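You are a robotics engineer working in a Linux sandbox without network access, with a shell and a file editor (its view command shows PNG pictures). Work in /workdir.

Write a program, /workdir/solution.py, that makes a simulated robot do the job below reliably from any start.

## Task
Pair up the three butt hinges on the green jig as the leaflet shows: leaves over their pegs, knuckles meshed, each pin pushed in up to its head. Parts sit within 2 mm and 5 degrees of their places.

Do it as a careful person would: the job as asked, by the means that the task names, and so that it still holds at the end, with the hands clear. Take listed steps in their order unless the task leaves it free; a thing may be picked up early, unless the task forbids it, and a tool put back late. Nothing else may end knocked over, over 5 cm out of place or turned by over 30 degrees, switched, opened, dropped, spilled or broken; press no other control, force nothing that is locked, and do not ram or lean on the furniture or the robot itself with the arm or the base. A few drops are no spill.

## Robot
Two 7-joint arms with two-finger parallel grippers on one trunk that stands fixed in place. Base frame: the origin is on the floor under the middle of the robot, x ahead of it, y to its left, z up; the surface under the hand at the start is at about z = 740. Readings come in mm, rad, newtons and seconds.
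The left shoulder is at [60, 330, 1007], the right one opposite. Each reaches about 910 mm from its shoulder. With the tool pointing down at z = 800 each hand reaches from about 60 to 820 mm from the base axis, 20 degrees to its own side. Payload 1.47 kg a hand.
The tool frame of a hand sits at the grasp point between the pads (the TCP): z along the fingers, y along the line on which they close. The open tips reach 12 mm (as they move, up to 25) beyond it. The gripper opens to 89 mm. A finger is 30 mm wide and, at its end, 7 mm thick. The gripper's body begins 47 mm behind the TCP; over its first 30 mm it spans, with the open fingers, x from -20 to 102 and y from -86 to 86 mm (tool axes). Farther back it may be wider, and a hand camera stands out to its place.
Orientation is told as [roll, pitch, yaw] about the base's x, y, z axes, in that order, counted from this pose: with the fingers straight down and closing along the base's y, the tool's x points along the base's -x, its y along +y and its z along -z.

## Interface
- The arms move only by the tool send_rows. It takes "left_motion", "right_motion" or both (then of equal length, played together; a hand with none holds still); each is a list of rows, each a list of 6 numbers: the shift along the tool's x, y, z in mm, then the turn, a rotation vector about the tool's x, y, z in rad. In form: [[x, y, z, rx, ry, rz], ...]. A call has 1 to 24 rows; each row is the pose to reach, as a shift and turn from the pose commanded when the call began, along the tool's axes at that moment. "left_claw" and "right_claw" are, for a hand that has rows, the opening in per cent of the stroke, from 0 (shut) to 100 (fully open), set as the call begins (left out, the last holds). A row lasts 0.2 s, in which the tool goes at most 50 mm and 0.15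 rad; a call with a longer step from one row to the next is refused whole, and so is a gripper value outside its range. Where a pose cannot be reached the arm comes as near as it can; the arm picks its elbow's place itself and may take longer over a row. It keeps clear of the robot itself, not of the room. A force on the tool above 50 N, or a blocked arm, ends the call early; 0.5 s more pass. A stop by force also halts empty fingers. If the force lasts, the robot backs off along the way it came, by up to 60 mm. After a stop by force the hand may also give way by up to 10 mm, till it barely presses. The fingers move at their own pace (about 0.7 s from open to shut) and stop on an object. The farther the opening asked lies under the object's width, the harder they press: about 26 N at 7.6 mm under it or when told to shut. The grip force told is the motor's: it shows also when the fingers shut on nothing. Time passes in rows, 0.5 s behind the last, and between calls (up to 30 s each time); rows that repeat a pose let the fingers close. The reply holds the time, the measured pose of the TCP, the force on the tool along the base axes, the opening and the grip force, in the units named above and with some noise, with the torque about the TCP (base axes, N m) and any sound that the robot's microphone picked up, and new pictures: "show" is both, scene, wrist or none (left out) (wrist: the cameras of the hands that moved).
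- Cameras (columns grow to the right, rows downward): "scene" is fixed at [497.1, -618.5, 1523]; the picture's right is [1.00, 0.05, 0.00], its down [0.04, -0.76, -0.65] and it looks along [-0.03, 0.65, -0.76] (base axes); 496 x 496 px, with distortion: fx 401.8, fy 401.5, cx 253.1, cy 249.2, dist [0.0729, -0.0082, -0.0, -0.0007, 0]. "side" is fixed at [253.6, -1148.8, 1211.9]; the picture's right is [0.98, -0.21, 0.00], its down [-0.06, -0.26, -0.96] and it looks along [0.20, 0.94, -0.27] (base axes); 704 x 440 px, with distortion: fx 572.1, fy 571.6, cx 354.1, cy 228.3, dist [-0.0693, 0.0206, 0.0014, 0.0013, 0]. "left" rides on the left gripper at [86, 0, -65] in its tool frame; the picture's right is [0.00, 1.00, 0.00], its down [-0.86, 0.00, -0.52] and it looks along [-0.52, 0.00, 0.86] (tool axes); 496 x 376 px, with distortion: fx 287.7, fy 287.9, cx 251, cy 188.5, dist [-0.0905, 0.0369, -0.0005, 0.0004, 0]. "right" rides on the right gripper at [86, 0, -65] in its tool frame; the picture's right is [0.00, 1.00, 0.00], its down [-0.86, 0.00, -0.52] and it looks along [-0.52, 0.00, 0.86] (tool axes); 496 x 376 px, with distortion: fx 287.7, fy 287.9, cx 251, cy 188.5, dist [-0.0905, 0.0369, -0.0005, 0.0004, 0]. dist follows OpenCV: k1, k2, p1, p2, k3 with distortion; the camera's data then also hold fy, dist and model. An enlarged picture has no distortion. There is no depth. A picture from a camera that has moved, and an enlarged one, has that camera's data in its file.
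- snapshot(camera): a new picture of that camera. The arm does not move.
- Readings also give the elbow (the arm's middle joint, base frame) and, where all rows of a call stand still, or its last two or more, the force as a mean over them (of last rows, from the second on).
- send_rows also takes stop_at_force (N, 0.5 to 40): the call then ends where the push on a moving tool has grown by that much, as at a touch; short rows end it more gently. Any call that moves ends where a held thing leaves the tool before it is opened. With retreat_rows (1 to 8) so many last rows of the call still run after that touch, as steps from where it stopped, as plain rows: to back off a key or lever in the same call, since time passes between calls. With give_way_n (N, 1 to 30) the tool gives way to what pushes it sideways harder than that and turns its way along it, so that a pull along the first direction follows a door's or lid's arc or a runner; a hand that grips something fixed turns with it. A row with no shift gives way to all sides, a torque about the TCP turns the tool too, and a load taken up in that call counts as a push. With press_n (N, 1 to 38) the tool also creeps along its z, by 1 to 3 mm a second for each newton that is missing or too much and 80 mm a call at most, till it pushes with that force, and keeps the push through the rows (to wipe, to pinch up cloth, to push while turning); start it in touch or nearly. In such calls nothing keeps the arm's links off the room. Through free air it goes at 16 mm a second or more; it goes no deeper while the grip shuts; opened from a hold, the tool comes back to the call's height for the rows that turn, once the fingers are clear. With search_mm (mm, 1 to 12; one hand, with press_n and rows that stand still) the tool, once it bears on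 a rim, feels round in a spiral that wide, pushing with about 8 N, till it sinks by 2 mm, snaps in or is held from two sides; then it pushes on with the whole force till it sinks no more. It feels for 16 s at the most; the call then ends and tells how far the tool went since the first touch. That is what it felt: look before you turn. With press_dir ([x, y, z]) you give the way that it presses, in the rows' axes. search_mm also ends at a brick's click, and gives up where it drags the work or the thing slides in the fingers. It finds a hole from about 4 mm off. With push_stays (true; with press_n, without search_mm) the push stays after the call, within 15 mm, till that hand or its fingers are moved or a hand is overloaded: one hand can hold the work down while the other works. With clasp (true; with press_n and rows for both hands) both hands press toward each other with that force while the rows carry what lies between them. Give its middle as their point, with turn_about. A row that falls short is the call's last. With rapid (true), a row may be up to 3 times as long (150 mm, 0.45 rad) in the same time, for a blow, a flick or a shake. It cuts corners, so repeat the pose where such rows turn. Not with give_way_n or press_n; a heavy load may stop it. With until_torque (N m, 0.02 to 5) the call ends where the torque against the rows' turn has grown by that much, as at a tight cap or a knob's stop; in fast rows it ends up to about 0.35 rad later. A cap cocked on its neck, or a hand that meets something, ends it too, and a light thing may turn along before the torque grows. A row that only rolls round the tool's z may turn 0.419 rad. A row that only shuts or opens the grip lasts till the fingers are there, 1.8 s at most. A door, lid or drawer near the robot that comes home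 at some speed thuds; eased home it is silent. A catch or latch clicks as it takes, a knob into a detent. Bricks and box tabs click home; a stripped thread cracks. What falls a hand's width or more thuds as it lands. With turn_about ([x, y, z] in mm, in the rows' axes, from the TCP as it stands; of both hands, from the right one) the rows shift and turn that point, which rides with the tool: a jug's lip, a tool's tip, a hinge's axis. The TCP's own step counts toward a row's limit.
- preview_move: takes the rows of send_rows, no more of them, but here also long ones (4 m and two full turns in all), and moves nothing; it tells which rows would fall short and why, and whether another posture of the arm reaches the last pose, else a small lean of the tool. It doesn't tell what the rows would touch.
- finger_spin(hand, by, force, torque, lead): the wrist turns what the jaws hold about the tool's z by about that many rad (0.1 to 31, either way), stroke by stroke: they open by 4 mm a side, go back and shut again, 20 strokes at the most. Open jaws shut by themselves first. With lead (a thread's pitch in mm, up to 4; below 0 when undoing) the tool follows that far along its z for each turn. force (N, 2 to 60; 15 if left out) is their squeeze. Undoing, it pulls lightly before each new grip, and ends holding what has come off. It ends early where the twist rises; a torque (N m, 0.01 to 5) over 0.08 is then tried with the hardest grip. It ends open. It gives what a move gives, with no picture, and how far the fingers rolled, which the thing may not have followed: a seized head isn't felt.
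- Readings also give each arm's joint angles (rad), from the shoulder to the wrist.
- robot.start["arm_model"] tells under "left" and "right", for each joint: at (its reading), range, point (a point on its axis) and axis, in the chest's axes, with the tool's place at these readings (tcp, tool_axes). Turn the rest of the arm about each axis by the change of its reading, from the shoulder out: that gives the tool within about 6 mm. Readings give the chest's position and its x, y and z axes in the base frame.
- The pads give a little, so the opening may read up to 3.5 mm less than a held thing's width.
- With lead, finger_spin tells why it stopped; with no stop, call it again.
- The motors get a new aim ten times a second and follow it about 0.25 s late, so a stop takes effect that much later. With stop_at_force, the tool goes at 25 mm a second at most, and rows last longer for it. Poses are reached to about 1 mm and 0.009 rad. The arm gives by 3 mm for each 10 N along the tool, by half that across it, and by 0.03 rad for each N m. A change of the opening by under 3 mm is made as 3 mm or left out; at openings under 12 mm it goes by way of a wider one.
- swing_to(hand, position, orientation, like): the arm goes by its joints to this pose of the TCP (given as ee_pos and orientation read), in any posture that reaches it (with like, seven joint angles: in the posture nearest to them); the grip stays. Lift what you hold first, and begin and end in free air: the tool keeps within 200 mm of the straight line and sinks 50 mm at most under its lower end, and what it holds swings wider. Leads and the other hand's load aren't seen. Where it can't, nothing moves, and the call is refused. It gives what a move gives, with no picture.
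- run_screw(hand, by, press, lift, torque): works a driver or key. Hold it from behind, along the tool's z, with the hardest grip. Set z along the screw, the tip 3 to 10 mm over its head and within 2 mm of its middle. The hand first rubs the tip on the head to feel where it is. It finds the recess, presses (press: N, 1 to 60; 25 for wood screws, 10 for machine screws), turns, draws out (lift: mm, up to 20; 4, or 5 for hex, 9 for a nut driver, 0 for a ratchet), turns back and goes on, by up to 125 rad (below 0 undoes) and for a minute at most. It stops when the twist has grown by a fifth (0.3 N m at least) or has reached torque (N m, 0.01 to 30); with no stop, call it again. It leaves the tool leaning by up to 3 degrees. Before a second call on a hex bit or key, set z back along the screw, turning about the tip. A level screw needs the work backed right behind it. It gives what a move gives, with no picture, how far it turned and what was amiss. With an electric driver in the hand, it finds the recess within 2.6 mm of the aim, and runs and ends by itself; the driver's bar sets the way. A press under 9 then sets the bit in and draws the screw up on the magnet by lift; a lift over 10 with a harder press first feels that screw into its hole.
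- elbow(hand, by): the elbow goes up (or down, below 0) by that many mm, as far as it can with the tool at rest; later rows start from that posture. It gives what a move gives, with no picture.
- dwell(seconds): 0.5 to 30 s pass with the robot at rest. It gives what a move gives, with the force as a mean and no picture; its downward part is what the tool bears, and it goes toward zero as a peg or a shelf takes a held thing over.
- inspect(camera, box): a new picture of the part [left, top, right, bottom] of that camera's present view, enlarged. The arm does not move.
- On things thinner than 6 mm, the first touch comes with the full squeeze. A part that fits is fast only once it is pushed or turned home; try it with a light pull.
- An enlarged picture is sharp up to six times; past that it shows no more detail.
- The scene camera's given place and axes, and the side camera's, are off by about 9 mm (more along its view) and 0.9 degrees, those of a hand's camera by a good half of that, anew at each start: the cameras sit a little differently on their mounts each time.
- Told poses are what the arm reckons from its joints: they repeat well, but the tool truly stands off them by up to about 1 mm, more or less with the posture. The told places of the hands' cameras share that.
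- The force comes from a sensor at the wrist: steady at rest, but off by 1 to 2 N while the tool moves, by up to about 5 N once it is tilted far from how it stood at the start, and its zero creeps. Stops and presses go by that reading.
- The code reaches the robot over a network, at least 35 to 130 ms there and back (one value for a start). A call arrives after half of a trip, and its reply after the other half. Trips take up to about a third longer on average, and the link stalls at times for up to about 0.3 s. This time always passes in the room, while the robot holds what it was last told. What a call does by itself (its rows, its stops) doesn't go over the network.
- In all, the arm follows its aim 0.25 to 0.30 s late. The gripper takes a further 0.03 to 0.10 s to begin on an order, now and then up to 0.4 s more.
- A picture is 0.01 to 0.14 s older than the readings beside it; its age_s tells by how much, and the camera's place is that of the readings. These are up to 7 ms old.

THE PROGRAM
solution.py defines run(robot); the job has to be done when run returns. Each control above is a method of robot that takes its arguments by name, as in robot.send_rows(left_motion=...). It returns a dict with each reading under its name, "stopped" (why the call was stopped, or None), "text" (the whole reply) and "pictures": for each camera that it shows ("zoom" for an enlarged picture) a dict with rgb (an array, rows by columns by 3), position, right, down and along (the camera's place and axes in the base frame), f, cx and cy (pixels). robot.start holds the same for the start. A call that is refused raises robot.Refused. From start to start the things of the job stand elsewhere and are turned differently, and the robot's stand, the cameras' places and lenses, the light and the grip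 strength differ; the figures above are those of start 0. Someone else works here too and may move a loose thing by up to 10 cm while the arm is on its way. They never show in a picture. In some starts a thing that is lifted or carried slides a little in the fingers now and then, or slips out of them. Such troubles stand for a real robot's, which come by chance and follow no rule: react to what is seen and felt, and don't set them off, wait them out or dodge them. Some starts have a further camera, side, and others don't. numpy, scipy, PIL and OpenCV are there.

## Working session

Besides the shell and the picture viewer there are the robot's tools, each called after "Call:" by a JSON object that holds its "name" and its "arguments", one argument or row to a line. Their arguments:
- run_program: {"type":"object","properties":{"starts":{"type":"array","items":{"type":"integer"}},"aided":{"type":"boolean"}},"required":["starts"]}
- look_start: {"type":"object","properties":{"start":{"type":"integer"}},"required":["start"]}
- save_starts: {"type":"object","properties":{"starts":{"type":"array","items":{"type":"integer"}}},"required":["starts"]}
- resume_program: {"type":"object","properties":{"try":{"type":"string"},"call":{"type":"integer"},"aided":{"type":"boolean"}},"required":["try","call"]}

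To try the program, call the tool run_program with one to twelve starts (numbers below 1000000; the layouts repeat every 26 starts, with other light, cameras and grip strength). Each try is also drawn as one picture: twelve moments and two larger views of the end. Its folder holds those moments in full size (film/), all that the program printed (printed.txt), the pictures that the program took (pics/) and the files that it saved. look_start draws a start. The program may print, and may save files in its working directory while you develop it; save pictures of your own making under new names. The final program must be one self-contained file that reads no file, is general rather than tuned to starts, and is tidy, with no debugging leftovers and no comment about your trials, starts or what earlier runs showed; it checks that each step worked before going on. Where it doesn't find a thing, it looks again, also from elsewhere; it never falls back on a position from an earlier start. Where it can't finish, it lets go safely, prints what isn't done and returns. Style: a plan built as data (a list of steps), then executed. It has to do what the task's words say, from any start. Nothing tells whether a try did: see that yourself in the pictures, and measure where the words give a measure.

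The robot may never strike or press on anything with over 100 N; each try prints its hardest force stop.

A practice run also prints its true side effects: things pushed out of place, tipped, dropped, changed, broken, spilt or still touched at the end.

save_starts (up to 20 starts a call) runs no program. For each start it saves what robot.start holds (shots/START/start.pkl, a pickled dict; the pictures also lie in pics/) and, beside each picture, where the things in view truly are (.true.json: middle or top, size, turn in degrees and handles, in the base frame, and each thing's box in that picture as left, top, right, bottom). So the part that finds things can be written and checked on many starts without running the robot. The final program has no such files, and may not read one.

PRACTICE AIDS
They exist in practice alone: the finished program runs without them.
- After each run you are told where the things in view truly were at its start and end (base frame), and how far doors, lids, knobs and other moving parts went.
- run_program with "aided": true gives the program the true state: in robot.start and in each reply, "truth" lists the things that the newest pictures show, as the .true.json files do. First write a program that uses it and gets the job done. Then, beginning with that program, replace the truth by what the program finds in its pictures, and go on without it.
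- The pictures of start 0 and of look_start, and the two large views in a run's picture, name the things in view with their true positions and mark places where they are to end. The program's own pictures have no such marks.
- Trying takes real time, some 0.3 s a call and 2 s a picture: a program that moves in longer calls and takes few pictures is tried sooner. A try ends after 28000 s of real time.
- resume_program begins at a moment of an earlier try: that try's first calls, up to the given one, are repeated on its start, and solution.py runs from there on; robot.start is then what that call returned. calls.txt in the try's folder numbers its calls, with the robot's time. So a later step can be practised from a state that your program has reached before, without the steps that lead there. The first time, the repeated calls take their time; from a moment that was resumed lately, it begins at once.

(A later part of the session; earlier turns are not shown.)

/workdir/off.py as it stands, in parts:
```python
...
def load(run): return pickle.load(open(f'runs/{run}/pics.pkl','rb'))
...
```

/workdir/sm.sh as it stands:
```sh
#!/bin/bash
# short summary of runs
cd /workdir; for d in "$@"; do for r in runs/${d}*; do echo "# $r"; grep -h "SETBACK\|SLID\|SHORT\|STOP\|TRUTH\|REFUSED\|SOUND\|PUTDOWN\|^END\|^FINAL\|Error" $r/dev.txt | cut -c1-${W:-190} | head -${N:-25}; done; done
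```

View /workdir/v/a.png

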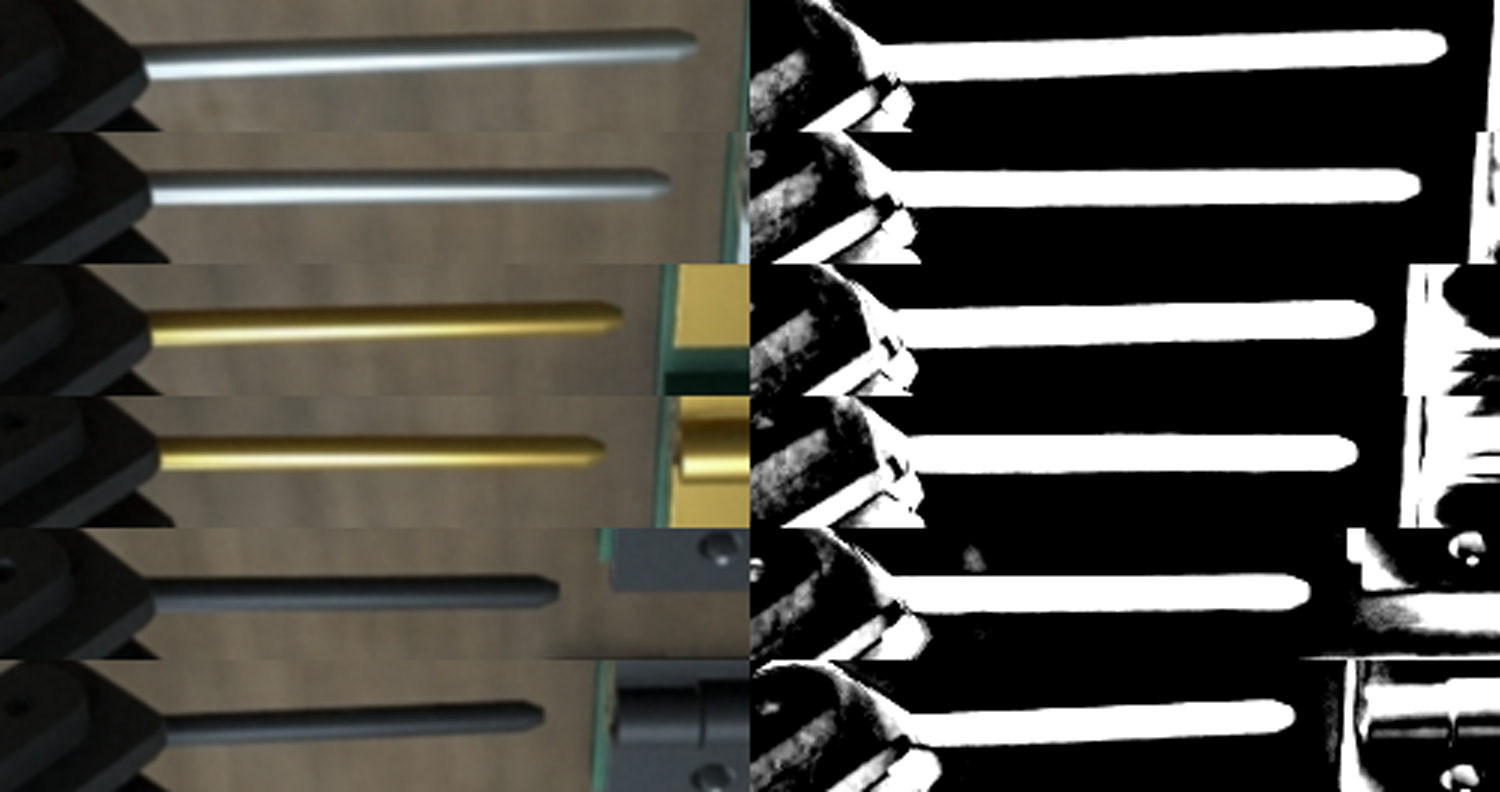

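Call:
{"name": "run_program", "arguments": {
  "starts": [0,1,2,4,6,7],
  "aided": true
}}

```text
start 0: the program ran to its end; ended at 563 s after 361 calls; force stops 0; side effects: none; picture: runs/019_start0/film.png
truly, at the start (base frame, mm): steel three-knuckle leaf middle [378.0, 135.0, 768.0], turned 61.0 degrees; steel two-knuckle leaf middle [466.0, -189.0, 768.0], turned -123.0 degrees; steel button-head pin middle [690.0, -162.0, 765.0], turned -94.0 degrees; brass three-knuckle leaf middle [448.0, 260.0, 768.0], turned 61.0 degrees; brass two-knuckle leaf middle [426.0, -249.0, 768.0], turned -123.0 degrees; brass button-head pin middle [681.0, -212.0, 765.0], turned -94.0 degrees; black three-knuckle leaf middle [413.0, 198.0, 768.0], turned 61.0 degrees; black two-knuckle leaf middle [505.0, -129.0, 768.0], turned -123.0 degrees; black button-head pin middle [671.0, -261.0, 765.0], turned -94.0 degrees; parts board middle [466.0, -189.0, 751.0], turned -123.0 degrees; parts board middle [413.0, 198.0, 751.0], turned -119.0 degrees; pin cradle middle [678.0, -211.0, 752.0], turned -94.0 degrees
truly, at the end (base frame, mm): steel three-knuckle leaf middle [664.0, 154.0, 780.0], turned 90.0 degrees; steel two-knuckle leaf middle [664.0, 122.0, 780.0], turned -91.0 degrees; steel button-head pin middle [657.0, 138.0, 780.0], turned -90.0 degrees; brass three-knuckle leaf middle [658.0, 54.0, 780.0], turned 90.0 degrees; brass two-knuckle leaf middle [658.0, 25.0, 780.0], turned -90.0 degrees; brass button-head pin middle [651.0, 40.0, 780.0], turned -90.0 degrees; black three-knuckle leaf middle [652.0, -45.0, 780.0], turned 91.0 degrees; black two-knuckle leaf middle [652.0, -71.0, 780.0], turned -89.0 degrees; black button-head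 pin middle [645.0, -58.0, 780.0], turned -89.0 degrees; parts board middle [466.0, -189.0, 751.0], turned -123.0 degrees; parts board middle [413.0, 198.0, 751.0], turned -119.0 degrees; grooved roller middle [529.0, -500.0, 748.0], turned -90.0 degrees; pin cradle middle [678.0, -211.0, 752.0], turned -94.0 degrees; grooved roller middle [514.0, -575.0, 748.0], turned -90.0 degrees; grooved roller middle [599.0, -545.0, 748.0], turned -90.0 degrees
Could not push the black pin in up to its head: the black pin is not in its place.
Could not push the black pin in up to its head: it is not to be seen.
All three hinges are paired up.

start 1: the program ran to its end; ended at 805 s after 483 calls; force stops 0; side effects: none; picture: runs/019_start1/film.png
truly, at the start (base frame, mm): steel three-knuckle leaf middle [543.0, 152.0, 768.0], turned 82.0 degrees; steel two-knuckle leaf middle [578.0, -256.0, 768.0], turned -123.0 degrees; steel button-head pin middle [745.0, -251.0, 765.0], turned -90.0 degrees; brass three-knuckle leaf middle [564.0, 294.0, 768.0], turned 82.0 degrees; brass two-knuckle leaf middle [539.0, -317.0, 768.0], turned -123.0 degrees; brass button-head pin middle [739.0, -301.0, 765.0], turned -90.0 degrees; black three-knuckle leaf middle [554.0, 223.0, 768.0], turned 82.0 degrees; black two-knuckle leaf middle [617.0, -195.0, 768.0], turned -123.0 degrees; black button-head pin middle [733.0, -351.0, 765.0], turned -90.0 degrees; parts board middle [578.0, -256.0, 751.0], turned -123.0 degrees; parts board middle [554.0, 223.0, 751.0], turned -98.0 degrees; pin cradle middle [737.0, -300.0, 752.0], turned -90.0 degrees; grooved roller middle [579.0, -550.0, 748.0], turned -90.0 degrees; grooved roller middle [649.0, -595.0,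 748.0], turned -90.0 degrees; grooved roller middle [564.0, -625.0, 748.0], turned -90.0 degrees; black slide block middle [739.0, -605.0, 754.0], turned -90.0 degrees
truly, at the end (base frame, mm): steel three-knuckle leaf middle [714.0, 104.0, 780.0], turned 90.0 degrees; steel two-knuckle leaf middle [714.0, 72.0, 780.0], turned -90.0 degrees; steel button-head pin middle [707.0, 88.0, 780.0], turned -90.0 degrees; brass three-knuckle leaf middle [763.0, 3.0, 790.0], turned 93.0 degrees; brass two-knuckle leaf middle [763.0, -25.0, 788.0], turned -90.0 degrees; brass button-head pin middle [709.0, -14.0, 795.0], turned -88.0 degrees; black three-knuckle leaf middle [554.0, 223.0, 768.0], turned 82.0 degrees; black two-knuckle leaf middle [617.0, -195.0, 768.0], turned -123.0 degrees; black button-head pin middle [733.0, -351.0, 765.0], turned -90.0 degrees; parts board middle [554.0, 223.0, 751.0], turned -98.0 degrees; parts board middle [578.0, -256.0, 751.0], turned -123.0 degrees; grooved roller middle [579.0, -550.0, 748.0], turned -90.0 degrees; grooved roller middle [564.0, -625.0, 748.0], turned -90.0 degrees
Could not lay the brass three-knuckle leaf over its pegs: it slipped out of the fingers.
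Could not push the brass pin in up to its head: it slipped out of the fingers.
Could not push the brass pin in up to its head: the brass three-knuckle leaf is not in its place.
Could not lay the brass three-knuckle leaf over its pegs: it is not to be seen.
Could not lay the brass three-knuckle leaf over its pegs: it is not to be seen.
Could not lay the brass three-knuckle leaf over its pegs: it is not to be seen.
Could not lay the brass three-knuckle leaf over its pegs: it is not to be seen.
Could not lay the brass three-knuckle leaf over its pegs: it is not to be seen.
Could not lay the brass three-knuckle leaf over its pegs: it is not to be seen.
Not done: lay the brass three-knuckle leaf over its pegs; push the brass pin in up to its head; lay the black three-knuckle leaf over its pegs; lay the black two-knuckle leaf over its pegs; push the black pin in up to its head; inspect the steel hinge; inspect the brass hinge

start 2: the program ran to its end; ended at 406 s after 256 calls; force stops 0; side effects: none; picture: runs/019_start2/film.png
truly, at the start (base frame, mm): steel three-knuckle leaf middle [535.0, 74.0, 768.0], turned 111.0 degrees; steel two-knuckle leaf middle [490.0, -315.0, 768.0], turned -124.0 degrees; steel button-head pin middle [692.0, -271.0, 765.0], turned -81.0 degrees; brass three-knuckle leaf middle [485.0, 208.0, 768.0], turned 111.0 degrees; brass two-knuckle leaf middle [450.0, -374.0, 768.0], turned -124.0 degrees; brass button-head pin middle [694.0, -321.0, 765.0], turned -81.0 degrees; black three-knuckle leaf middle [510.0, 141.0, 768.0], turned 111.0 degrees; black two-knuckle leaf middle [531.0, -255.0, 768.0], turned -124.0 degrees; black button-head pin middle [696.0, -372.0, 765.0], turned -81.0 degrees; parts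 board middle [510.0, 141.0, 751.0], turned -69.0 degrees; parts board middle [490.0, -315.0, 751.0], turned -124.0 degrees
truly, at the end (base frame, mm): steel three-knuckle leaf middle [664.0, 104.0, 780.0], turned 90.0 degrees; steel two-knuckle leaf middle [664.0, 72.0, 780.0], turned -90.0 degrees; steel button-head pin middle [658.0, 88.0, 780.0], turned -90.0 degrees; brass three-knuckle leaf middle [658.0, 4.0, 780.0], turned 90.0 degrees; brass two-knuckle leaf middle [658.0, -25.0, 780.0], turned -90.0 degrees; brass button-head pin middle [651.0, -10.0, 780.0], turned -90.0 degrees; black three-knuckle leaf middle [652.0, -95.0, 780.0], turned 90.0 degrees; black two-knuckle leaf middle [652.0, -121.0, 780.0], turned -90.0 degrees; black button-head pin middle [645.0, -108.0, 780.0], turned -90.0 degrees; parts board middle [490.0, -315.0, 751.0], turned -124.0 degrees; parts board middle [510.0, 141.0, 751.0], turned -69.0 degrees; grooved roller middle [529.0, -550.0, 748.0], turned -90.0 degrees; pin cradle middle [692.0, -321.0, 752.0], turned -81.0 degrees; grooved roller middle [514.0, -625.0, 748.0], turned -90.0 degrees; grooved roller middle [599.0, -595.0, 748.0], turned -90.0 degrees
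All three hinges are paired up.

start 4: the program ran to its end; ended at 595 s after 365 calls; force stops 0; side effects: none; picture: runs/019_start4/film.png
truly, at the start (base frame, mm): steel three-knuckle leaf middle [518.0, 31.0, 768.0], turned 100.0 degrees; steel two-knuckle leaf middle [453.0, -242.0, 768.0], turned -96.0 degrees; steel button-head pin middle [672.0, -284.0, 765.0], turned -64.0 degrees; brass three-knuckle leaf middle [493.0, 173.0, 768.0], turned 100.0 degrees; brass two-knuckle leaf middle [446.0, -313.0, 768.0], turned -96.0 degrees; brass button-head pin middle [688.0, -332.0, 765.0], turned -64.0 degrees; black three-knuckle leaf middle [505.0, 102.0, 768.0], turned 100.0 degrees; black two-knuckle leaf middle [460.0, -170.0, 768.0], turned -96.0 degrees; black button-head pin middle [705.0, -379.0, 765.0], turned -64.0 degrees; parts board middle [453.0, -242.0, 751.0], turned -96.0 degrees; parts board middle [505.0, 102.0, 751.0], turned -80.0 degrees; pin cradle middle [686.0, -332.0, 752.0], turned -64.0 degrees; grooved roller middle [579.0, -600.0, 748.0], turned -90.0 degrees
truly, at the end (base frame, mm): steel three-knuckle leaf middle [714.0, 54.0, 780.0], turned 90.0 degrees; steel two-knuckle leaf middle [714.0, 22.0, 780.0], turned -90.0 degrees; steel button-head pin middle [707.0, 38.0, 780.0], turned -90.0 degrees; brass three-knuckle leaf middle [708.0, -45.0, 780.0], turned 90.0 degrees; brass two-knuckle leaf middle [708.0, -75.0, 780.0], turned -90.0 degrees; brass button-head pin middle [701.0, -60.0, 780.0], turned -90.0 degrees; black three-knuckle leaf middle [702.0, -145.0, 780.0], turned 91.0 degrees; black two-knuckle leaf middle [702.0, -171.0, 780.0], turned -90.0 degrees; black button-head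 pin middle [696.0, -158.0, 780.0], turned -89.0 degrees; parts board middle [453.0, -242.0, 751.0], turned -96.0 degrees; parts board middle [505.0, 102.0, 751.0], turned -80.0 degrees; grooved roller middle [579.0, -600.0, 748.0], turned -90.0 degrees; pin cradle middle [686.0, -332.0, 752.0], turned -64.0 degrees; grooved roller middle [564.0, -675.0, 748.0], turned -90.0 degrees
Could not push the brass pin in up to its head: the brass pin is not in its place.
Could not push the black pin in up to its head: the black pin is not in its place.
Could not push the black pin in up to its head: it is not to be seen.
All three hinges are paired up.

start 6: the program ran to its end; ended at 233 s after 163 calls; force stops 0; side effects: none; picture: runs/019_start6/film.png
truly, at the start (base frame, mm): steel three-knuckle leaf middle [699.0, 252.0, 768.0], turned 93.0 degrees; steel two-knuckle leaf middle [505.0, -233.0, 768.0], turned -81.0 degrees; steel button-head pin middle [675.0, -241.0, 765.0], turned -80.0 degrees; brass three-knuckle leaf middle [691.0, 396.0, 768.0], turned 93.0 degrees; brass two-knuckle leaf middle [516.0, -304.0, 768.0], turned -81.0 degrees; brass button-head pin middle [678.0, -292.0, 765.0], turned -80.0 degrees; black three-knuckle leaf middle [695.0, 324.0, 768.0], turned 93.0 degrees; black two-knuckle leaf middle [495.0, -162.0, 768.0], turned -81.0 degrees; black button-head pin middle [682.0, -342.0, 765.0], turned -80.0 degrees; parts board middle [505.0, -233.0, 751.0], turned -81.0 degrees; parts board middle [695.0, 324.0, 751.0], turned -87.0 degrees
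truly, at the end (base frame, mm): steel three-knuckle leaf middle [714.0, 104.0, 780.0], turned 90.0 degrees; steel two-knuckle leaf middle [714.0, 72.0, 780.0], turned -89.0 degrees; steel button-head pin middle [701.0, 88.0, 780.0], turned -90.0 degrees; brass three-knuckle leaf middle [691.0, 396.0, 768.0], turned 93.0 degrees; brass two-knuckle leaf middle [516.0, -304.0, 768.0], turned -81.0 degrees; brass button-head pin middle [678.0, -292.0, 765.0], turned -80.0 degrees; black three-knuckle leaf middle [695.0, 324.0, 768.0], turned 93.0 degrees; black two-knuckle leaf middle [495.0, -162.0, 768.0], turned -81.0 degrees; black button-head pin middle [682.0, -342.0, 765.0], turned -80.0 degrees; parts board middle [505.0, -233.0, 751.0], turned -81.0 degrees; grooved roller middle [579.0, -550.0, 748.0], turned -90.0 degrees; pin cradle middle [676.0, -291.0, 752.0], turned -80.0 degrees; parts board middle [695.0, 324.0, 751.0], turned -87.0 degrees; grooved roller middle [564.0, -625.0, 748.0], turned -90.0 degrees
Could not push the steel pin in up to its head: the steel pin is not in its place.
Could not push the steel pin in up to its head: the hand does not get there.
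Could not push the steel pin in up to its head: the steel pin is not in its place.
Could not push the steel pin in up to its head: the fingers met something.
Could not push the steel pin in up to its head: the fingers met something.
Could not push the steel pin in up to its head: the fingers met something.
Could not push the steel pin in up to its head: the hand does not get there.
Could not push the steel pin in up to its head: the hand does not get there.
Not done: push the steel pin in up to its head; lay the brass three-knuckle leaf over its pegs; lay the brass two-knuckle leaf over its pegs; push the brass pin in up to its head; lay the black three-knuckle leaf over its pegs; lay the black two-knuckle leaf over its pegs; push the black pin in up to its head; inspect the steel hinge; inspect the brass hinge

start 7: the program ran to its end; ended at 109 s after 66 calls; force stops 0; side effects: none; picture: runs/019_start7/film.png
truly, at the start (base frame, mm): steel three-knuckle leaf middle [580.0, 228.0, 768.0], turned 124.0 degrees; steel two-knuckle leaf middle [586.0, -152.0, 768.0], turned -95.0 degrees; steel button-head pin middle [737.0, -145.0, 765.0], turned -80.0 degrees; brass three-knuckle leaf middle [499.0, 347.0, 768.0], turned 124.0 degrees; brass two-knuckle leaf middle [580.0, -224.0, 768.0], turned -95.0 degrees; brass button-head pin middle [739.0, -195.0, 765.0], turned -80.0 degrees; black three-knuckle leaf middle [540.0, 288.0, 768.0], turned 124.0 degrees; black two-knuckle leaf middle [592.0, -80.0, 768.0], turned -95.0 degrees; black button-head pin middle [742.0, -245.0, 765.0], turned -80.0 degrees; parts board middle [586.0, -152.0, 751.0], turned -95.0 degrees; parts board middle [540.0, 288.0, 751.0], turned -56.0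 degrees; pin cradle middle [737.0, -195.0, 752.0], turned -80.0 degrees; grooved roller middle [579.0, -450.0, 748.0], turned -90.0 degrees
truly, at the end (base frame, mm): steel three-knuckle leaf middle [572.0, 240.0, 768.0], turned 126.0 degrees; steel two-knuckle leaf middle [586.0, -152.0, 768.0], turned -95.0 degrees; steel button-head pin middle [737.0, -145.0, 765.0], turned -80.0 degrees; brass three-knuckle leaf middle [499.0, 347.0, 768.0], turned 124.0 degrees; brass two-knuckle leaf middle [580.0, -224.0, 768.0], turned -95.0 degrees; brass button-head pin middle [739.0, -195.0, 765.0], turned -80.0 degrees; black three-knuckle leaf middle [540.0, 288.0, 768.0], turned 124.0 degrees; black two-knuckle leaf middle [592.0, -80.0, 768.0], turned -95.0 degrees; black button-head pin middle [742.0, -245.0, 765.0], turned -80.0 degrees; parts board middle [540.0, 288.0, 751.0], turned -56.0 degrees; parts board middle [586.0, -152.0, 751.0], turned -95.0 degrees; grooved roller middle [579.0, -450.0, 748.0], turned -90.0 degrees; grooved roller middle [564.0, -525.0, 748.0], turned -90.0 degrees
Could not lay the steel three-knuckle leaf over its pegs: it slipped out of the fingers.
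Could not lay the steel three-knuckle leaf over its pegs: there is no room to grip it.
Could not lay the steel three-knuckle leaf over its pegs: there is no room to grip it.
Could not lay the steel three-knuckle leaf over its pegs: there is no room to grip it.
Could not lay the steel three-knuckle leaf over its pegs: there is no room to grip it.
Could not lay the steel three-knuckle leaf over its pegs: there is no room to grip it.
Could not lay the steel three-knuckle leaf over its pegs: there is no room to grip it.
Could not lay the steel three-knuckle leaf over its pegs: there is no room to grip it.
Not done: lay the steel three-knuckle leaf over its pegs; lay the steel two-knuckle leaf over its pegs; push the steel pin in up to its head; lay the brass three-knuckle leaf over its pegs; lay the brass two-knuckle leaf over its pegs; push the brass pin in up to its head; lay the black three-knuckle leaf over its pegs; lay the black two-knuckle leaf over its pegs; push the black pin in up to its head; inspect the steel hinge; inspect the brass hinge
```

```bash
cd /workdir; N=14 ./sm.sh 019; grep -n -A32 "== push the steel pin" runs/019_start6/dev.txt | cut -c1-230 | head -75
```

```text
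# runs/019_start0
   SLIDE c72 release steel two-knuckle leaf [-0.7  0.2 -3.3] tilt 0 -> 0 at [664.0, 122.0, 780.0] gap 55.6
  HELD c91 [5.7 -0.7 -0.8|6 0 5] sups 79 79 83 truth-est [-4.1 -0.1  0.2] yaw 0 tilt 10 SLID
  HELD c94 [-5.7 -0.2 -0.4|-0 -6 3] sups 84 87 83 truth-est [1.8 0.4 0.4] yaw -0 tilt 10 SLID
   SLIDE c150 release brass two-knuckle leaf [-0.  0. -4.] tilt 0 -> 0 at [658.0, 26.0, 780.0] gap 52.5
   STOP c207 swing_to stopped (left hand): the arm was blocked (forearm on something outside); the commanded pose is now the measured one
   SLIDE c225 release black two-knuckle leaf [-0.  1. -4.] tilt 1 -> 0 at [652.0, -71.0, 780.0] gap 49.7
SETBACK c259 push the black pin in up to its head : Setback the black pin is not in its place
   c290 examine r [762.5 151.2 888.8] err [-16.7 1.2 8.4|2 -2 -3] F [-0.3, -1.1, 0.8] gap 88.9  SHORT
   c292 examine r [761.9 152.1 888.6] err [-11.2 -67.6 8.2|5 -1 -3] F [-0.2, -1.4, 1.2] gap 88.9  SHORT
SETBACK c342 push the black pin in up to its head : Setback it is not to be seen
END calls 361 t 563.2 cpu 102
FINAL 0.8 0.8 0.8 1.2 1.2 0.9 1.1 1.1 1.1
# runs/019_start1
   SLIDE c66 release steel two-knuckle leaf [-0.2  0.  -3.2] tilt 1 -> 0 at [714.0, 72.0, 780.0] gap 55.5
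   SLIDE c111 carry brass three-knuckle leaf [ -1.1  -4.8 -37. ] tilt 0 -> 0 at [563.0, 289.0, 768.0] gap 13.5
   STOP c111 send_rows stopped in row 2 (left hand): the held thing left the tool; the commanded pose is now the measured one
   c111 pick_up l [563.3 296.6 822.6] err [0.1 -0.2 0.1|1 0 -2] F [0.1, -0.3, 0.1] gap 13.5 stopped in row 2 (left hand): the held thing left the tool; the commanded pose is now the  SHORT
SETBACK c111 lay the brass three-knuckle leaf over its pegs : Setback it slipped out of the fingers
   SLIDE c153 release brass two-knuckle leaf [-1.  1. -5.] tilt 0 -> 0 at [708.0, -24.0, 780.0] gap 52.5
   SLIDE c177 carry brass button-head pin [-22.2   0.4  -1.1] tilt 11 -> 12 at [654.0, -10.0, 779.0] gap 6.0
   c177 push_home r [622.3 -10.  800. ] err [-16.6 -0.2 0.1|-1 -10 0] F [-0.9, -0.9, 0.7] gap 6.0 stopped in row 17 (right hand): the force on the tool changed by as much as was asked; the S
SETBACK c178 push the brass pin in up to its head : Setback it slipped out of the fingers
   TRUTH c179 brass three-knuckle leaf [708.0, 5.0, 781.0] 90.0 -> [709.0, 0.0, 801.0] 93.0 tilt 41
   TRUTH c179 brass two-knuckle leaf [708.0, -24.0, 780.0] -90.0 -> [708.0, -21.0, 801.0] -94.0 tilt 45
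   TRUTH c179 brass button-head pin [654.0, -10.0, 779.0] -90.0 -> [654.0, -11.0, 813.0] -90.0 tilt 12
   TRUTH c180 brass three-knuckle leaf [709.0, 0.0, 801.0] 93.0 -> [708.0, 0.0, 792.0] 86.0 tilt 21
   TRUTH c180 brass two-knuckle leaf [708.0, -21.0, 801.0] -94.0 -> [707.0, -25.0, 791.0] -90.0 tilt 25
# runs/019_start2
   STOP c23 send_rows stopped in row 7 (left hand): the arm was blocked (forearm on something outside); the commanded pose is now the measured one
   c23 take_stock l [ 539.9  212.7 1036.2] err [19.9 -37.5 -33.8|-70 49 104] F [0.1, 0.0, 0.2] gap 88.8 stopped in row 7 (left hand): the arm was blocked (forearm on something outside); the 
   SLIDE c66 release steel two-knuckle leaf [-0.2 -0.1 -3.2] tilt 1 -> 0 at [664.0, 72.0, 780.0] gap 55.6
   SLIDE c82 carry steel button-head pin [-0.5 -0.7 -3.2] tilt 10 -> 11 at [545.0, 87.0, 800.0] gap 12.7
  HELD c85 [0.9 -0.7 -2.4|4 49 -2] sups 73 63 70 truth-est [-0.9  0.6  1.4] yaw -1 tilt 11 SLID
   SLIDE c144 release brass two-knuckle leaf [-1.1 -0.1 -3. ] tilt 0 -> 0 at [658.0, -24.0, 780.0] gap 52.4
   SLIDE c219 release black two-knuckle leaf [-1. -0. -5.] tilt 1 -> 0 at [652.0, -121.0, 780.0] gap 49.6
  HELD c238 [-0.1 -0.2 -0.0|-6 53 8] sups 91 83 86 truth-est [ 0.   0.3 -0. ] yaw -0 tilt 12 SLID
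END calls 256 t 405.9 cpu 44
FINAL 0.8 0.8 0.9 0.4 0.4 0.8 0.8 0.8 0.8
# runs/019_start4
   SLIDE c66 release steel two-knuckle leaf [-0.4  0.3 -3.4] tilt 1 -> 0 at [714.0, 22.0, 780.0] gap 55.5
   SLIDE c141 release brass two-knuckle leaf [ 0.  -0.3 -3.3] tilt 0 -> 0 at [708.0, -74.0, 780.0] gap 52.5
SETBACK c172 push the brass pin in up to its head : Setback the brass pin is not in its place
   c228 lower_leaf r [ 689.9 -175.   811.2] err [1.1 -0.6 8.0|0 0 -8] F [-0.9, -1.1, 0.9] gap 38.5 stopped in row 10 (right hand): the force on the tool changed by as much as was asked; the 
   SLIDE c232 release black two-knuckle leaf [ 0.  -0.1 -4. ] tilt 0 -> 0 at [702.0, -171.0, 780.0] gap 49.2
SETBACK c263 push the black pin in up to its head : Setback the black pin is not in its place
   c333 examine r [755.2 155.5 905.7] err [-8.1 -10.3 5.7|8 -10 1] F [-0.2, -0.8, 0.0] gap 88.8  SHORT
   c334 examine r [754.7 156.5 905.4] err [-8.6 -9.3 24.9|6 -10 0] F [-0.2, -0.5, 0.1] gap 88.8  SHORT
   c336 examine r [754.5 156.6 905.3] err [-32.7 -74.9 24.8|7 -12 1] F [-0.3, -0.5, 0.0] gap 88.8  SHORT
SETBACK c346 push the black pin in up to its head : Setback it is not to be seen
END calls 365 t 595.2 cpu 99
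FINAL 0.7 0.6 0.6 1.0 0.3 0.6 0.6 0.7 0.9
# runs/019_start6
   SLIDE c66 release steel two-knuckle leaf [ 0.1 -0.  -2.9] tilt 0 -> 0 at [714.0, 72.0, 780.0] gap 55.5
   c91 push_home r [639.2  87.1 799.3] err [-10.2 -1.0 -0.3|4 -2 -7] F [-0.6, 2.5, 0.9] gap 12.9  SHORT
   c93 push_home r [640.5  86.9 799.5] err [-8.9 -2.0 -0.1|4 -2 -1] F [-0.4, 3.3, 1.1] gap 12.9  SHORT
SETBACK c106 push the steel pin in up to its head : Setback the steel pin is not in its place
   c110 grasp r [637.6  86.3 843.6] err [-1.0 -1.5 22.6|-1 7 1] F [0.4, -0.1, 0.6] gap 22.4  SHORT
SETBACK c110 push the steel pin in up to its head : Setback the hand does not get there
   c118 push_home r [639.1  87.5 800.1] err [-9.3 -0.6 0.1|4 -2 -4] F [0.8, 0.6, 0.7] gap 12.9  SHORT
   c131 look_at_station r [641.1  83.2 838.1] err [-3.7 -4.7 -5.8|-0 -5 -4] F [0.7, -0.3, 0.4] gap 88.9  SHORT
SETBACK c132 push the steel pin in up to its head : Setback the steel pin is not in its place
   c138 grasp r [639.3  86.5 818.7] err [-1.6 -1.0 19.4|-3 6 3] F [0.7, -0.2, 0.5] gap 23.6  SHORT
SETBACK c138 push the steel pin in up to its head : Setback the fingers met something
   c140 look_at_station r [639.7  86.3 835.3] err [-2.4 -1.9 -8.7|3 -2 -4] F [0.8, -0.2, 0.6] gap 88.9  SHORT
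   c145 grasp r [640.3  86.1 818.4] err [-0.8 -1.3 19.2|-0 -1 3] F [0.3, -0.6, 0.7] gap 22.8  SHORT
SETBACK c145 push the steel pin in up to its head : Setback the fingers met something
# runs/019_start7
   STOP c35 send_rows stopped in row 3 (left hand): the held thing left the tool; the commanded pose is now the measured one
   c35 pick_up l [577.5 230.  795.4] err [-0.1 0.6 -0.6|1 -1 -2] F [0.3, -0.5, 2.5] gap 0.0 stopped in row 3 (left hand): the held thing left the tool; the commanded pose is now the  SHORT
SETBACK c35 lay the steel three-knuckle leaf over its pegs : Setback it slipped out of the fingers
   TRUTH c36 steel three-knuckle leaf [574.0, 237.0, 772.0] 125.0 -> [572.0, 240.0, 768.0] 126.0 tilt 0
SETBACK c40 lay the steel three-knuckle leaf over its pegs : Setback there is no room to grip it
SETBACK c44 lay the steel three-knuckle leaf over its pegs : Setback there is no room to grip it
SETBACK c48 lay the steel three-knuckle leaf over its pegs : Setback there is no room to grip it
SETBACK c52 lay the steel three-knuckle leaf over its pegs : Setback there is no room to grip it
SETBACK c56 lay the steel three-knuckle leaf over its pegs : Setback there is no room to grip it
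SETBACK c60 lay the steel three-knuckle leaf over its pegs : Setback there is no room to grip it
SETBACK c64 lay the steel three-knuckle leaf over its pegs : Setback there is no room to grip it
END calls 66 t 109.1 cpu 32
FINAL 147.1 348.3 334.4 320.6 325.6 287.6 326.5 125.1 241.8
56:== push the steel pin in up to its head call 70 t 108.9
57-   f37 recognise [0.1 -0.5 0.6|0 -2 9] (633 -249 766 h11 p0 r0) sup 0.69/1.0 0.89/1.0
58-   f38 recognise [1.7 0.1 0.9|0 -1 8] (660 -244 766 h10 p0 r0) sup 0.50/1.0 0.57/1.0
59-  RECOG c74 steel pin q 0.83 (633 -249 766 h11 p0 r-0) truth-est [-0.6  0.3 -0.7] yaw -1 tilt 11
60-  GRIP right True #0 lean 0.75 roll 0.00 spare 10 room 812
61-   f39 grasp [0.1 0.2 -0.7|-0 4 2]  sup 0.75/1.0
62-   c78 grasp r [ 617.4 -252.1  784.6] err [0.5 0.0 0.1|-7 -1 -2] F [0.4, -0.7, 0.8] gap 23.2  
63-   c79 gap 12.9 F [0.2, -0.4, 0.8] 
64-   f44 measure_load [0.3 0.4 -0.4|-0 -2 -0] [0.5 1.5 0.3|5 2 1] [0.5 -0.1 0.2|-0 3 -5]  sup 0.89/0.4 0.73/0.4 0.75/0.4 0.87/0.8 0.88/0.8 0.83/0.7 0.57/1.0 1.00/1.0
65-  HELD c85 [0.5 -0.1 0.2|-4 3 -5] sups 79 81 81 truth-est [-1.1  0.  -0.2] yaw 0 tilt 11 
66-   f49 measure_load [0.3 -0.0 0.1|1 -2 0] [0.5 1.3 0.1|6 3 2] [-0.1 -0.1 -0.1|-0 -2 2]  sup 0.75/0.3 0.81/0.3 1.00/0.2 0.87/0.8 0.91/0.8 0.81/0.7 0.70/1.0 1.00/1.0
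67-  HELD c88 [-0.1 -0.1 -0.1|-3 -2 2] sups 86 84 85 truth-est [-0.6 -0.4 -0.3] yaw 0 tilt 11 
68-   c89 enter_pin r [556.5  87.9 798.8] err [0.1 0.1 -0.3|-3 3 1] F [0.4, -0.4, 0.4] gap 12.9  
69-   c90 push_home r [638.5  87.  799.6] err [-0.9 -1.0 0.1|5 -9 -2] F [0.6, 0.1, 0.4] gap 12.9  
70-   c91 push_home r [639.2  87.1 799.3] err [-10.2 -1.0 -0.3|4 -2 -7] F [-0.6, 2.5, 0.9] gap 12.9  SHORT
71-   TEXT time_s: 143.5 | left_ee_pos: [633.0, 202.1, 953.7] | left_orientation: [0.004, -0.249, -1.571] | left_force: [0.0, -0.2, 0.4] | left_ft_torque: [0.04, 0.0, 0.0] | left_finger_gap: 88.9 | left_grip_force: 0.1 | left_join
72-   c93 push_home r [640.5  86.9 799.5] err [-8.9 -2.0 -0.1|4 -2 -1] F [-0.4, 3.3, 1.1] gap 12.9  SHORT
73-   TEXT time_s: 146.6 | left_ee_pos: [632.9, 202.1, 953.6] | left_orientation: [0.004, -0.249, -1.571] | left_force: [0.1, -0.2, 0.4] | left_ft_torque: [0.05, 0.02, 0.0] | left_finger_gap: 88.9 | left_grip_force: 0.0 | left_joi
74-   c95 push_home r [641.9  86.7 799.3] err [-7.5 -0.6 -0.3|6 3 -1] F [-1.1, 4.7, 1.5] gap 12.9  
75-   c97 push_home r [641.6  86.5 799.5] err [-7.8 -1.6 -0.9|6 0 -1] F [-1.5, 6.2, 1.9] gap 12.9  
76-   c99 push_home r [641.7  86.4 799.5] err [-7.7 -1.7 0.7|7 0 -2] F [-1.5, 6.8, 2.2] gap 12.9  
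77-   c102 gap 23.6 F [0.7, -0.2, 0.8] 
78-   f51 seat_offset [-0.0 0.2 -0.1|3 -2 8]  sup 0.85/0.9
79-  SEAT c106 steel three-knuckle leaf [-0.0 0.2 -0.1|3 -2 8] truth-est [-0.3 -0.   0.2] yaw -0 tilt 0
80-   f53 seat_offset [0.0 -0.0 -0.2|-7 2 7]  sup 0.85/0.9
81-  SEAT c106 steel two-knuckle leaf [0.0 -0.0 -0.2|-7 2 7] truth-est [-0.2 -0.   0.1] yaw -0 tilt 0
82-   f55 seat_offset [0.5 -0.0 -0.0|0 -0 -0]  sup 0.45/0.3
83-   f56 seat_offset [0.3 -0.1 -0.0|0 -0 0]  sup 0.54/0.3
84-   f57 seat_offset [-0.7 -0.1 -0.0|0 -0 0]  sup 0.54/0.3
85-   f58 seat_offset [-0.1 -0.1 -0.0|0 -0 0]  sup 0.32/0.3
86-  SEAT c106 steel pin [-8.7 -0.1 -0.0|0 -0 0] truth-est [-9.2 -0.   0.1] yaw -0 tilt 34
87-SETBACK c106 push the steel pin in up to its head : Setback the steel pin is not in its place
88:== push the steel pin in up to its head call 106 t 165.0
89-   f60 seat_offset [0.7 -0.0 -0.0|0 -0 0]  sup 0.44/0.3
90-   f61 seat_offset [0.3 -0.1 -0.0|-0 -0 0]  sup 0.53/0.3
91-   f62 seat_offset [-0.6 -0.1 -0.0|0 -0 0]  sup 0.53/0.3
92-   f63 seat_offset [-1.1 -0.0 0.0|-0 0 0]  sup 0.31/0.3
93-  SEAT c108 steel pin [-8.7 -0.1 -0.0|-0 -0 0] truth-est [-9.2 -0.   0.2] yaw -0 tilt 34
94-  GRIP right True #0 lean 0.75 roll 0.00 spare 10 room 453
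95-   c110 grasp r [637.6  86.3 843.6] err [-1.0 -1.5 22.6|-1 7 1] F [0.4, -0.1, 0.6] gap 22.4  SHORT
96-   TEXT time_s: 168.9 | left_ee_pos: [400.8, 329.8, 1060.2] | left_orientation: [-0.001, 0.302, 3.137] | left_force: [0.2, -0.3, 0.2] | left_ft_torque: [0.05, 0.05, 0.01] | left_finger_gap: 88.9 | left_grip_force: 0.1 | left_jo
97-SETBACK c110 push the steel pin in up to its head : Setback the hand does not get there
98:== push the steel pin in up to its head call 110 t 168.9
99-   f65 seat_offset [0.4 -0.0 -0.0|-0 -0 -0]  sup 0.47/0.3
100-   f66 seat_offset [0.3 -0.1 -0.0|-0 -0 0]  sup 0.49/0.3
101-   f67 seat_offset [-0.7 -0.1 -0.0|0 0 0]  sup 0.55/0.3
102-   f68 seat_offset [-0.4 -0.1 0.0|0 0 0]  sup 0.39/0.3
103-  SEAT c112 steel pin [-8.7 -0.1 -0.0|0 0 0] truth-est [-9.   0.  -0.1] yaw -0 tilt 34
104-  GRIP right True #0 lean 0.75 roll 0.00 spare 10 room 453
105-   f69 grasp [-0.0 -0.1 -0.1|0 -0 5]  sup 0.62/0.3
106-   c116 grasp r [637.7  87.8 799.9] err [-0.6 0.3 0.5|0 1 -2] F [0.6, -0.2, 0.7] gap 23.2  
107-   c117 gap 12.9 F [0.7, -0.6, 1.7] 
108-   c118 push_home r [639.1  87.5 800.1] err [-9.3 -0.6 0.1|4 -2 -4] F [0.8, 0.6, 0.7] gap 12.9  SHORT
109-   TEXT time_s: 179.1 | left_ee_pos: [400.8, 329.7, 1060.2] | left_orientation: [0.0, 0.302, 3.137] | left_force: [0.1, -0.3, 0.2] | left_ft_torque: [0.04, 0.03, 0.02] | left_finger_gap: 88.9 | left_grip_force: 0.0 | left_join
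110-   c120 push_home r [641.   87.1 800.2] err [-7.4 -1.8 0.2|7 0 3] F [-0.3, 1.9, 2.1] gap 12.9  
111-   c122 push_home r [641.8  86.9 800.1] err [-6.6 -0.4 0.1|9 2 1] F [0.3, 3.4, 3.1] gap 12.9  
112-   c124 push_home r [641.9  86.7 800.4] err [-6.5 -1.4 -0.4|9 0 1] F [-2.0, 4.6, 3.3] gap 12.9  
113-   c126 push_home r [641.4  86.8 800.2] err [-7.0 -1.3 1.0|4 3 -1] F [-0.5, 7.8, 4.5] gap 12.9  
114-   c128 gap 23.6 F [0.4, -0.3, 0.6] 
115-   c131 look_at_station r [641.1  83.2 838.1] err [-3.7 -4.7 -5.8|-0 -5 -4] F [0.7, -0.3, 0.4] gap 88.9  SHORT
116-   TEXT time_s: 198.8 | left_ee_pos: [400.8, 329.8, 1060.2] | left_orientation: [0.0, 0.302, 3.137] | left_force: [0.1, -0.2, 0.2] | left_ft_torque: [0.02, 0.04, 0.01] | left_finger_gap: 88.9 | left_grip_force: 0.0 | left_join
117-   f71 seat_offset [-0.1 0.1 -0.2|6 -2 8]  sup 0.87/0.9
118-  SEAT c132 steel three-knuckle leaf [-0.1 0.1 -0.2|6 -2 8] truth-est [ 0.1 -0.2 -0.1] yaw -0 tilt 0
119-   f73 seat_offset [-0.0 0.0 -0.3|-18 8 5]  sup 0.85/0.9
120-  SEAT c132 steel two-knuckle leaf [-0.0 0.0 -0.3|-18 8 5] truth-est [ 0.1 -0.2 -0.2] yaw 1 tilt 0
121-   f75 seat_offset [0.4 -0.0 -0.0|0 -0 0]  sup 0.41/0.3
122-   f76 seat_offset [0.1 -0.1 -0.0|-0 -0 0]  sup 0.54/0.3
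123-   f77 seat_offset [-0.9 -0.1 -0.0|0 -0 0]  sup 0.52/0.3
124-   f78 seat_offset [0.1 -0.1 -0.0|0 -0 0]  sup 0.31/0.2
125-  SEAT c132 steel pin [-5.9 -0.1 -0.0|-0 -0 0] truth-est [-5.8 -0.2 -0.1] yaw -0 tilt 67
126-SETBACK c132 push the steel pin in up to its head : Setback the steel pin is not in its place
127:== push the steel pin in up to its head call 132 t 198.8
128-   f80 seat_offset [0.4 -0.0 -0.0|0 -0 0]  sup 0.48/0.3
129-   f81 seat_offset [0.1 -0.0 -0.0|-0 -0 0]  sup 0.59/0.3
130-   f82 seat_offset [-0.8 -0.0 0.0|0 -0 0]  sup 0.59/0.3
```

```bash
cd /workdir && grep -n "TEXT" runs/019_start6/dev.txt | cut -c1-20,300-500 | head -5; ls runs/019_start6 | grep -v "^f[0-9]"; sed -n '68,95p' runs/019_start6/calls.txt | cut -c1-260
```

```text
71:   TEXT time_s: 1ow: [215.0, 312.0, 1260.1] | r [0.7, 1.407, 0.705, 0.527, 1.672, -1.033, -1.81]
73:   TEXT time_s: 1bow: [215.0, 312.0, 1260.1] |  [0.705, 1.452, 0.817, 0.447, 1.583, -1.063, -1.852]
96:   TEXT time_s: 1ft_elbow: [-96.2, 330.9, 125 [0.733, 1.412, 0.84, 0.363, 1.611, -1.122, -1.948]
109:   TEXT time_s: _elbow: [-96.2, 330.9, 1259.9 [0.686, 1.433, 0.827, 0.51, 1.557, -1.068, -1.82]
116:   TEXT time_s: _elbow: [-96.2, 330.9, 1259.9 [0.707, 1.4, 0.833, 0.422, 1.607, -1.11, -1.915]
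calls.txt
dev.txt
film
film.png
pics
pics.pkl
printed.txt
solution.py
68 107.1 s send_rows
69 108.9 s send_rows
70 108.9 s snapshot
71 111.8 s send_rows
72 111.8 s snapshot
73 113.2 s send_rows
74 113.2 s snapshot
75 116.0 s send_rows
76 117.4 s send_rows
77 117.5 s snapshot
78 120.1 s send_rows
79 121.5 s send_rows
80 122.7 s send_rows
81 123.8 s send_rows
82 127.6 s send_rows
83 130.1 s swing_to
84 130.2 s snapshot
85 130.2 s inspect
86 132.7 s send_rows
87 132.8 s snapshot
88 132.8 s inspect
89 137.3 s send_rows
90 142.4 s send_rows
91 143.5 s send_rows
92 144.5 s send_rows
93 146.6 s send_rows
94 147.6 s send_rows
95 150.0 s send_rows
```

View /workdir/runs/019_start6/film.png

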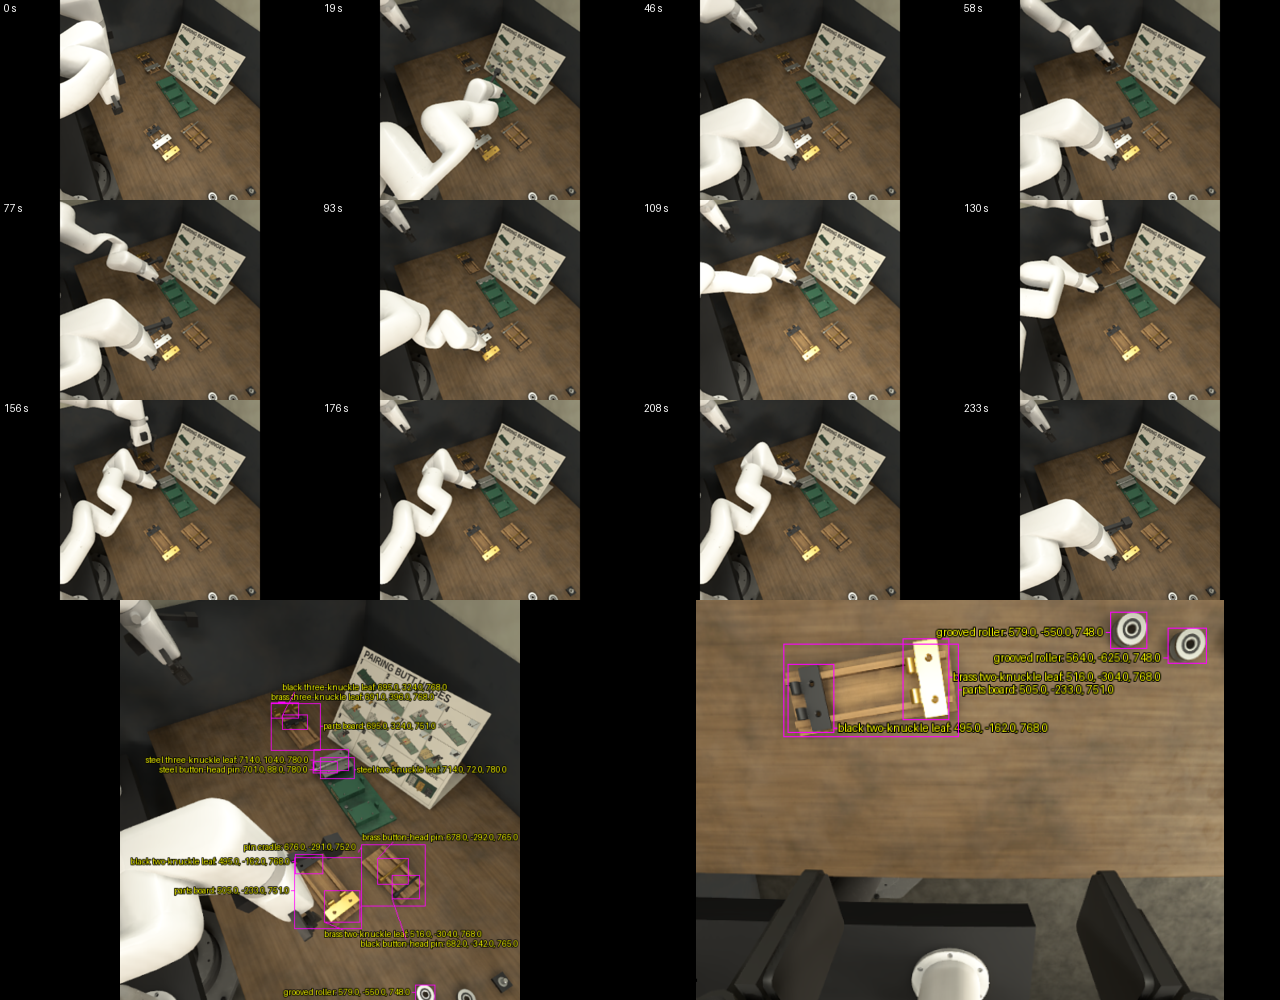

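```bash
cd /workdir && grep -n "wall" runs/019_start{0,1,2,4,6,7}/dev.txt | cut -c1-120; grep -n -B8 -A4 "STOP c207" runs/019_start0/dev.txt | cut -c1-200; sed -n '196,210p' runs/019_start0/calls.txt; sed -n '17,26p' runs/019_start2/calls.txt; ls runs/019_start2/film; python3 - <<'E'
import pickle,numpy as np
s=pickle.load(open('shots/0/start.pkl','rb'))
m=s['arm_model']['left']
for k in m: print(k,np.round(m[k],2).tolist())
E
```

```text
runs/019_start0/dev.txt:6:  wall inf jig (612 40 740 h0 p-0 r0) d inf
runs/019_start0/dev.txt:17:  wall 590.0374087285545 jig (613 41 739 h-0 p0 r-0) d 549.2741101911636
runs/019_start1/dev.txt:6:  wall inf jig (664 -10 740 h-0 p0 r0) d inf
runs/019_start1/dev.txt:17:  wall 540.1069356118655 jig (664 -10 739 h0 p-0 r-0) d 550.4268909170399
runs/019_start2/dev.txt:6:  wall inf jig (614 -11 740 h-0 p-0 r-0) d inf
runs/019_start2/dev.txt:19:  wall 538.5121471942402 jig (614 -10 740 h0 p0 r-0) d 548.3243152150524
runs/019_start4/dev.txt:6:  wall inf jig (664 -61 740 h0 p0 r0) d inf
runs/019_start4/dev.txt:17:  wall 487.9120514683254 jig (664 -61 740 h0 p-0 r-0) d 548.7350743828921
runs/019_start6/dev.txt:6:  wall inf jig (664 -10 740 h0 p-0 r0) d inf
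runs/019_start6/dev.txt:17:  wall 540.5982921659877 jig (664 -10 740 h0 p-0 r-0) d 550.6767803193977
runs/019_start7/dev.txt:6:  wall inf jig (664 91 740 h0 p0 r-0) d inf
runs/019_start7/dev.txt:17:  wall 638.7145360623886 jig (664 90 740 h-0 p0 r-0) d 548.9944492084502
177-  HELD c197 [-0.4 0.5 -0.9|9 8 3] sups 75 41 40 truth-est [ 1.4 -0.9  1.1] yaw 0 tilt 1 
178-   f157 measure_load [0.2 -0.2 0.2|-0 0 0] [-0.0 0.0 -0.1|1 1 -1]  sup 0.78/0.3 0.83/0.5 0.69/0.8 0.78/1.0
179-  HELD c199 [-0.0 0.0 -0.1|1 1 -1] sups 78 43 38 truth-est [ 0.4 -0.4  1.4] yaw 0 tilt 0 
180-   c200 lower_leaf l [649.9 -41.1 800.7] err [-0.2 -0.1 0.8|-2 0 0] F [-1.7, -0.8, 0.5] gap 38.5  
181-   c201 gap 49.7 F [0.1, 0.6, 0.2] 
182-   f159 seat_offset [0.6 -0.4 -1.3|-39 -25 8]  sup 0.81/0.9
183-  SEAT c205 black three-knuckle leaf [0.6 -0.4 -1.3|-39 -25 8] truth-est [ 0.6 -0.4  0.5] yaw 0 tilt 0
184-== lay the black two-knuckle leaf over its pegs call 205 t 320.2
185:   STOP c207 swing_to stopped (left hand): the arm was blocked (forearm on something outside); the commanded pose is now the measured one
186-   f160 recognise [0.2 -0.1 0.2|1 1 29] (510 -118 762 h-33 p-0 r0) sup 0.92/1.0 0.86/1.0
187-   f161 recognise [0.2 -0.5 0.2|0 -0 19] (485 -101 762 h-34 p0 r0) sup 0.41/1.0 0.39/1.0
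188-  RECOG c212 black two-knuckle leaf q 0.93 (510 -118 762 h-33 p-0 r0) truth-est [ 1.8 -0.5 -0.2] yaw 0 tilt 0
189-  GRIP right True #0 lean 0.45 roll -0.14 spare 10 room 694
196 308.4 s send_rows
197 308.5 s snapshot
198 310.5 s send_rows
199 310.6 s snapshot
200 314.8 s send_rows
201 316.2 s send_rows
202 317.6 s send_rows
203 318.6 s send_rows
204 320.2 s send_rows
205 320.3 s snapshot
206 321.7 s send_rows
207 324.9 s swing_to
208 326.8 s swing_to
209 328.0 s send_rows
210 328.1 s snapshot
17 39.1 s send_rows
18 39.2 s snapshot
19 41.4 s send_rows
20 41.5 s snapshot
21 44.3 s send_rows
22 44.4 s snapshot
23 47.5 s send_rows
24 47.6 s snapshot
25 55.1 s swing_to
26 56.3 s send_rows
00_0s.png
01_34s.png
02_55s.png
03_78s.png
04_99s.png
05_119s.png
06_152s.png
07_179s.png
08_226s.png
09_285s.png
10_339s.png
11_406s.png
at [0.74, -0.25, -0.07, 1.96, -0.02, 1.43, -2.47]
range [[-3.05, 3.05], [-2.02, 2.06], [-3.05, 3.05], [-0.05, 3.16], [-3.05, 3.05], [-1.66, 3.11], [-3.05, 3.05]]
point [[60.0, 330.0, 0.0], [60.0, 330.0, 0.0], [6.7, 378.3, 284.0], [47.0, 347.1, 296.9], [322.9, 131.7, 324.7], [322.9, 131.7, 324.7], [382.5, 84.7, 227.6]]
axis [[0.0, 0.0, -1.0], [0.67, 0.74, 0.0], [0.18, -0.16, -0.97], [0.62, 0.79, -0.02], [-0.78, 0.61, 0.14], [0.62, 0.79, -0.0], [0.0, 0.0, 1.0]]Traceback (most recent call last):
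  File "<stdin>", line 4, in <module>
    return _wrapfunc(a, 'round', decimals=decimals, out=out)
    return _wrapit(obj, method, *args, **kwds)
    result = getattr(arr, method)(*args, **kwds)
numpy._core._exceptions._UFuncOutputCastingError: Cannot cast ufunc 'multiply' output from dtype('float64') to dtype('bool') with casting rule 'same_kind'
```

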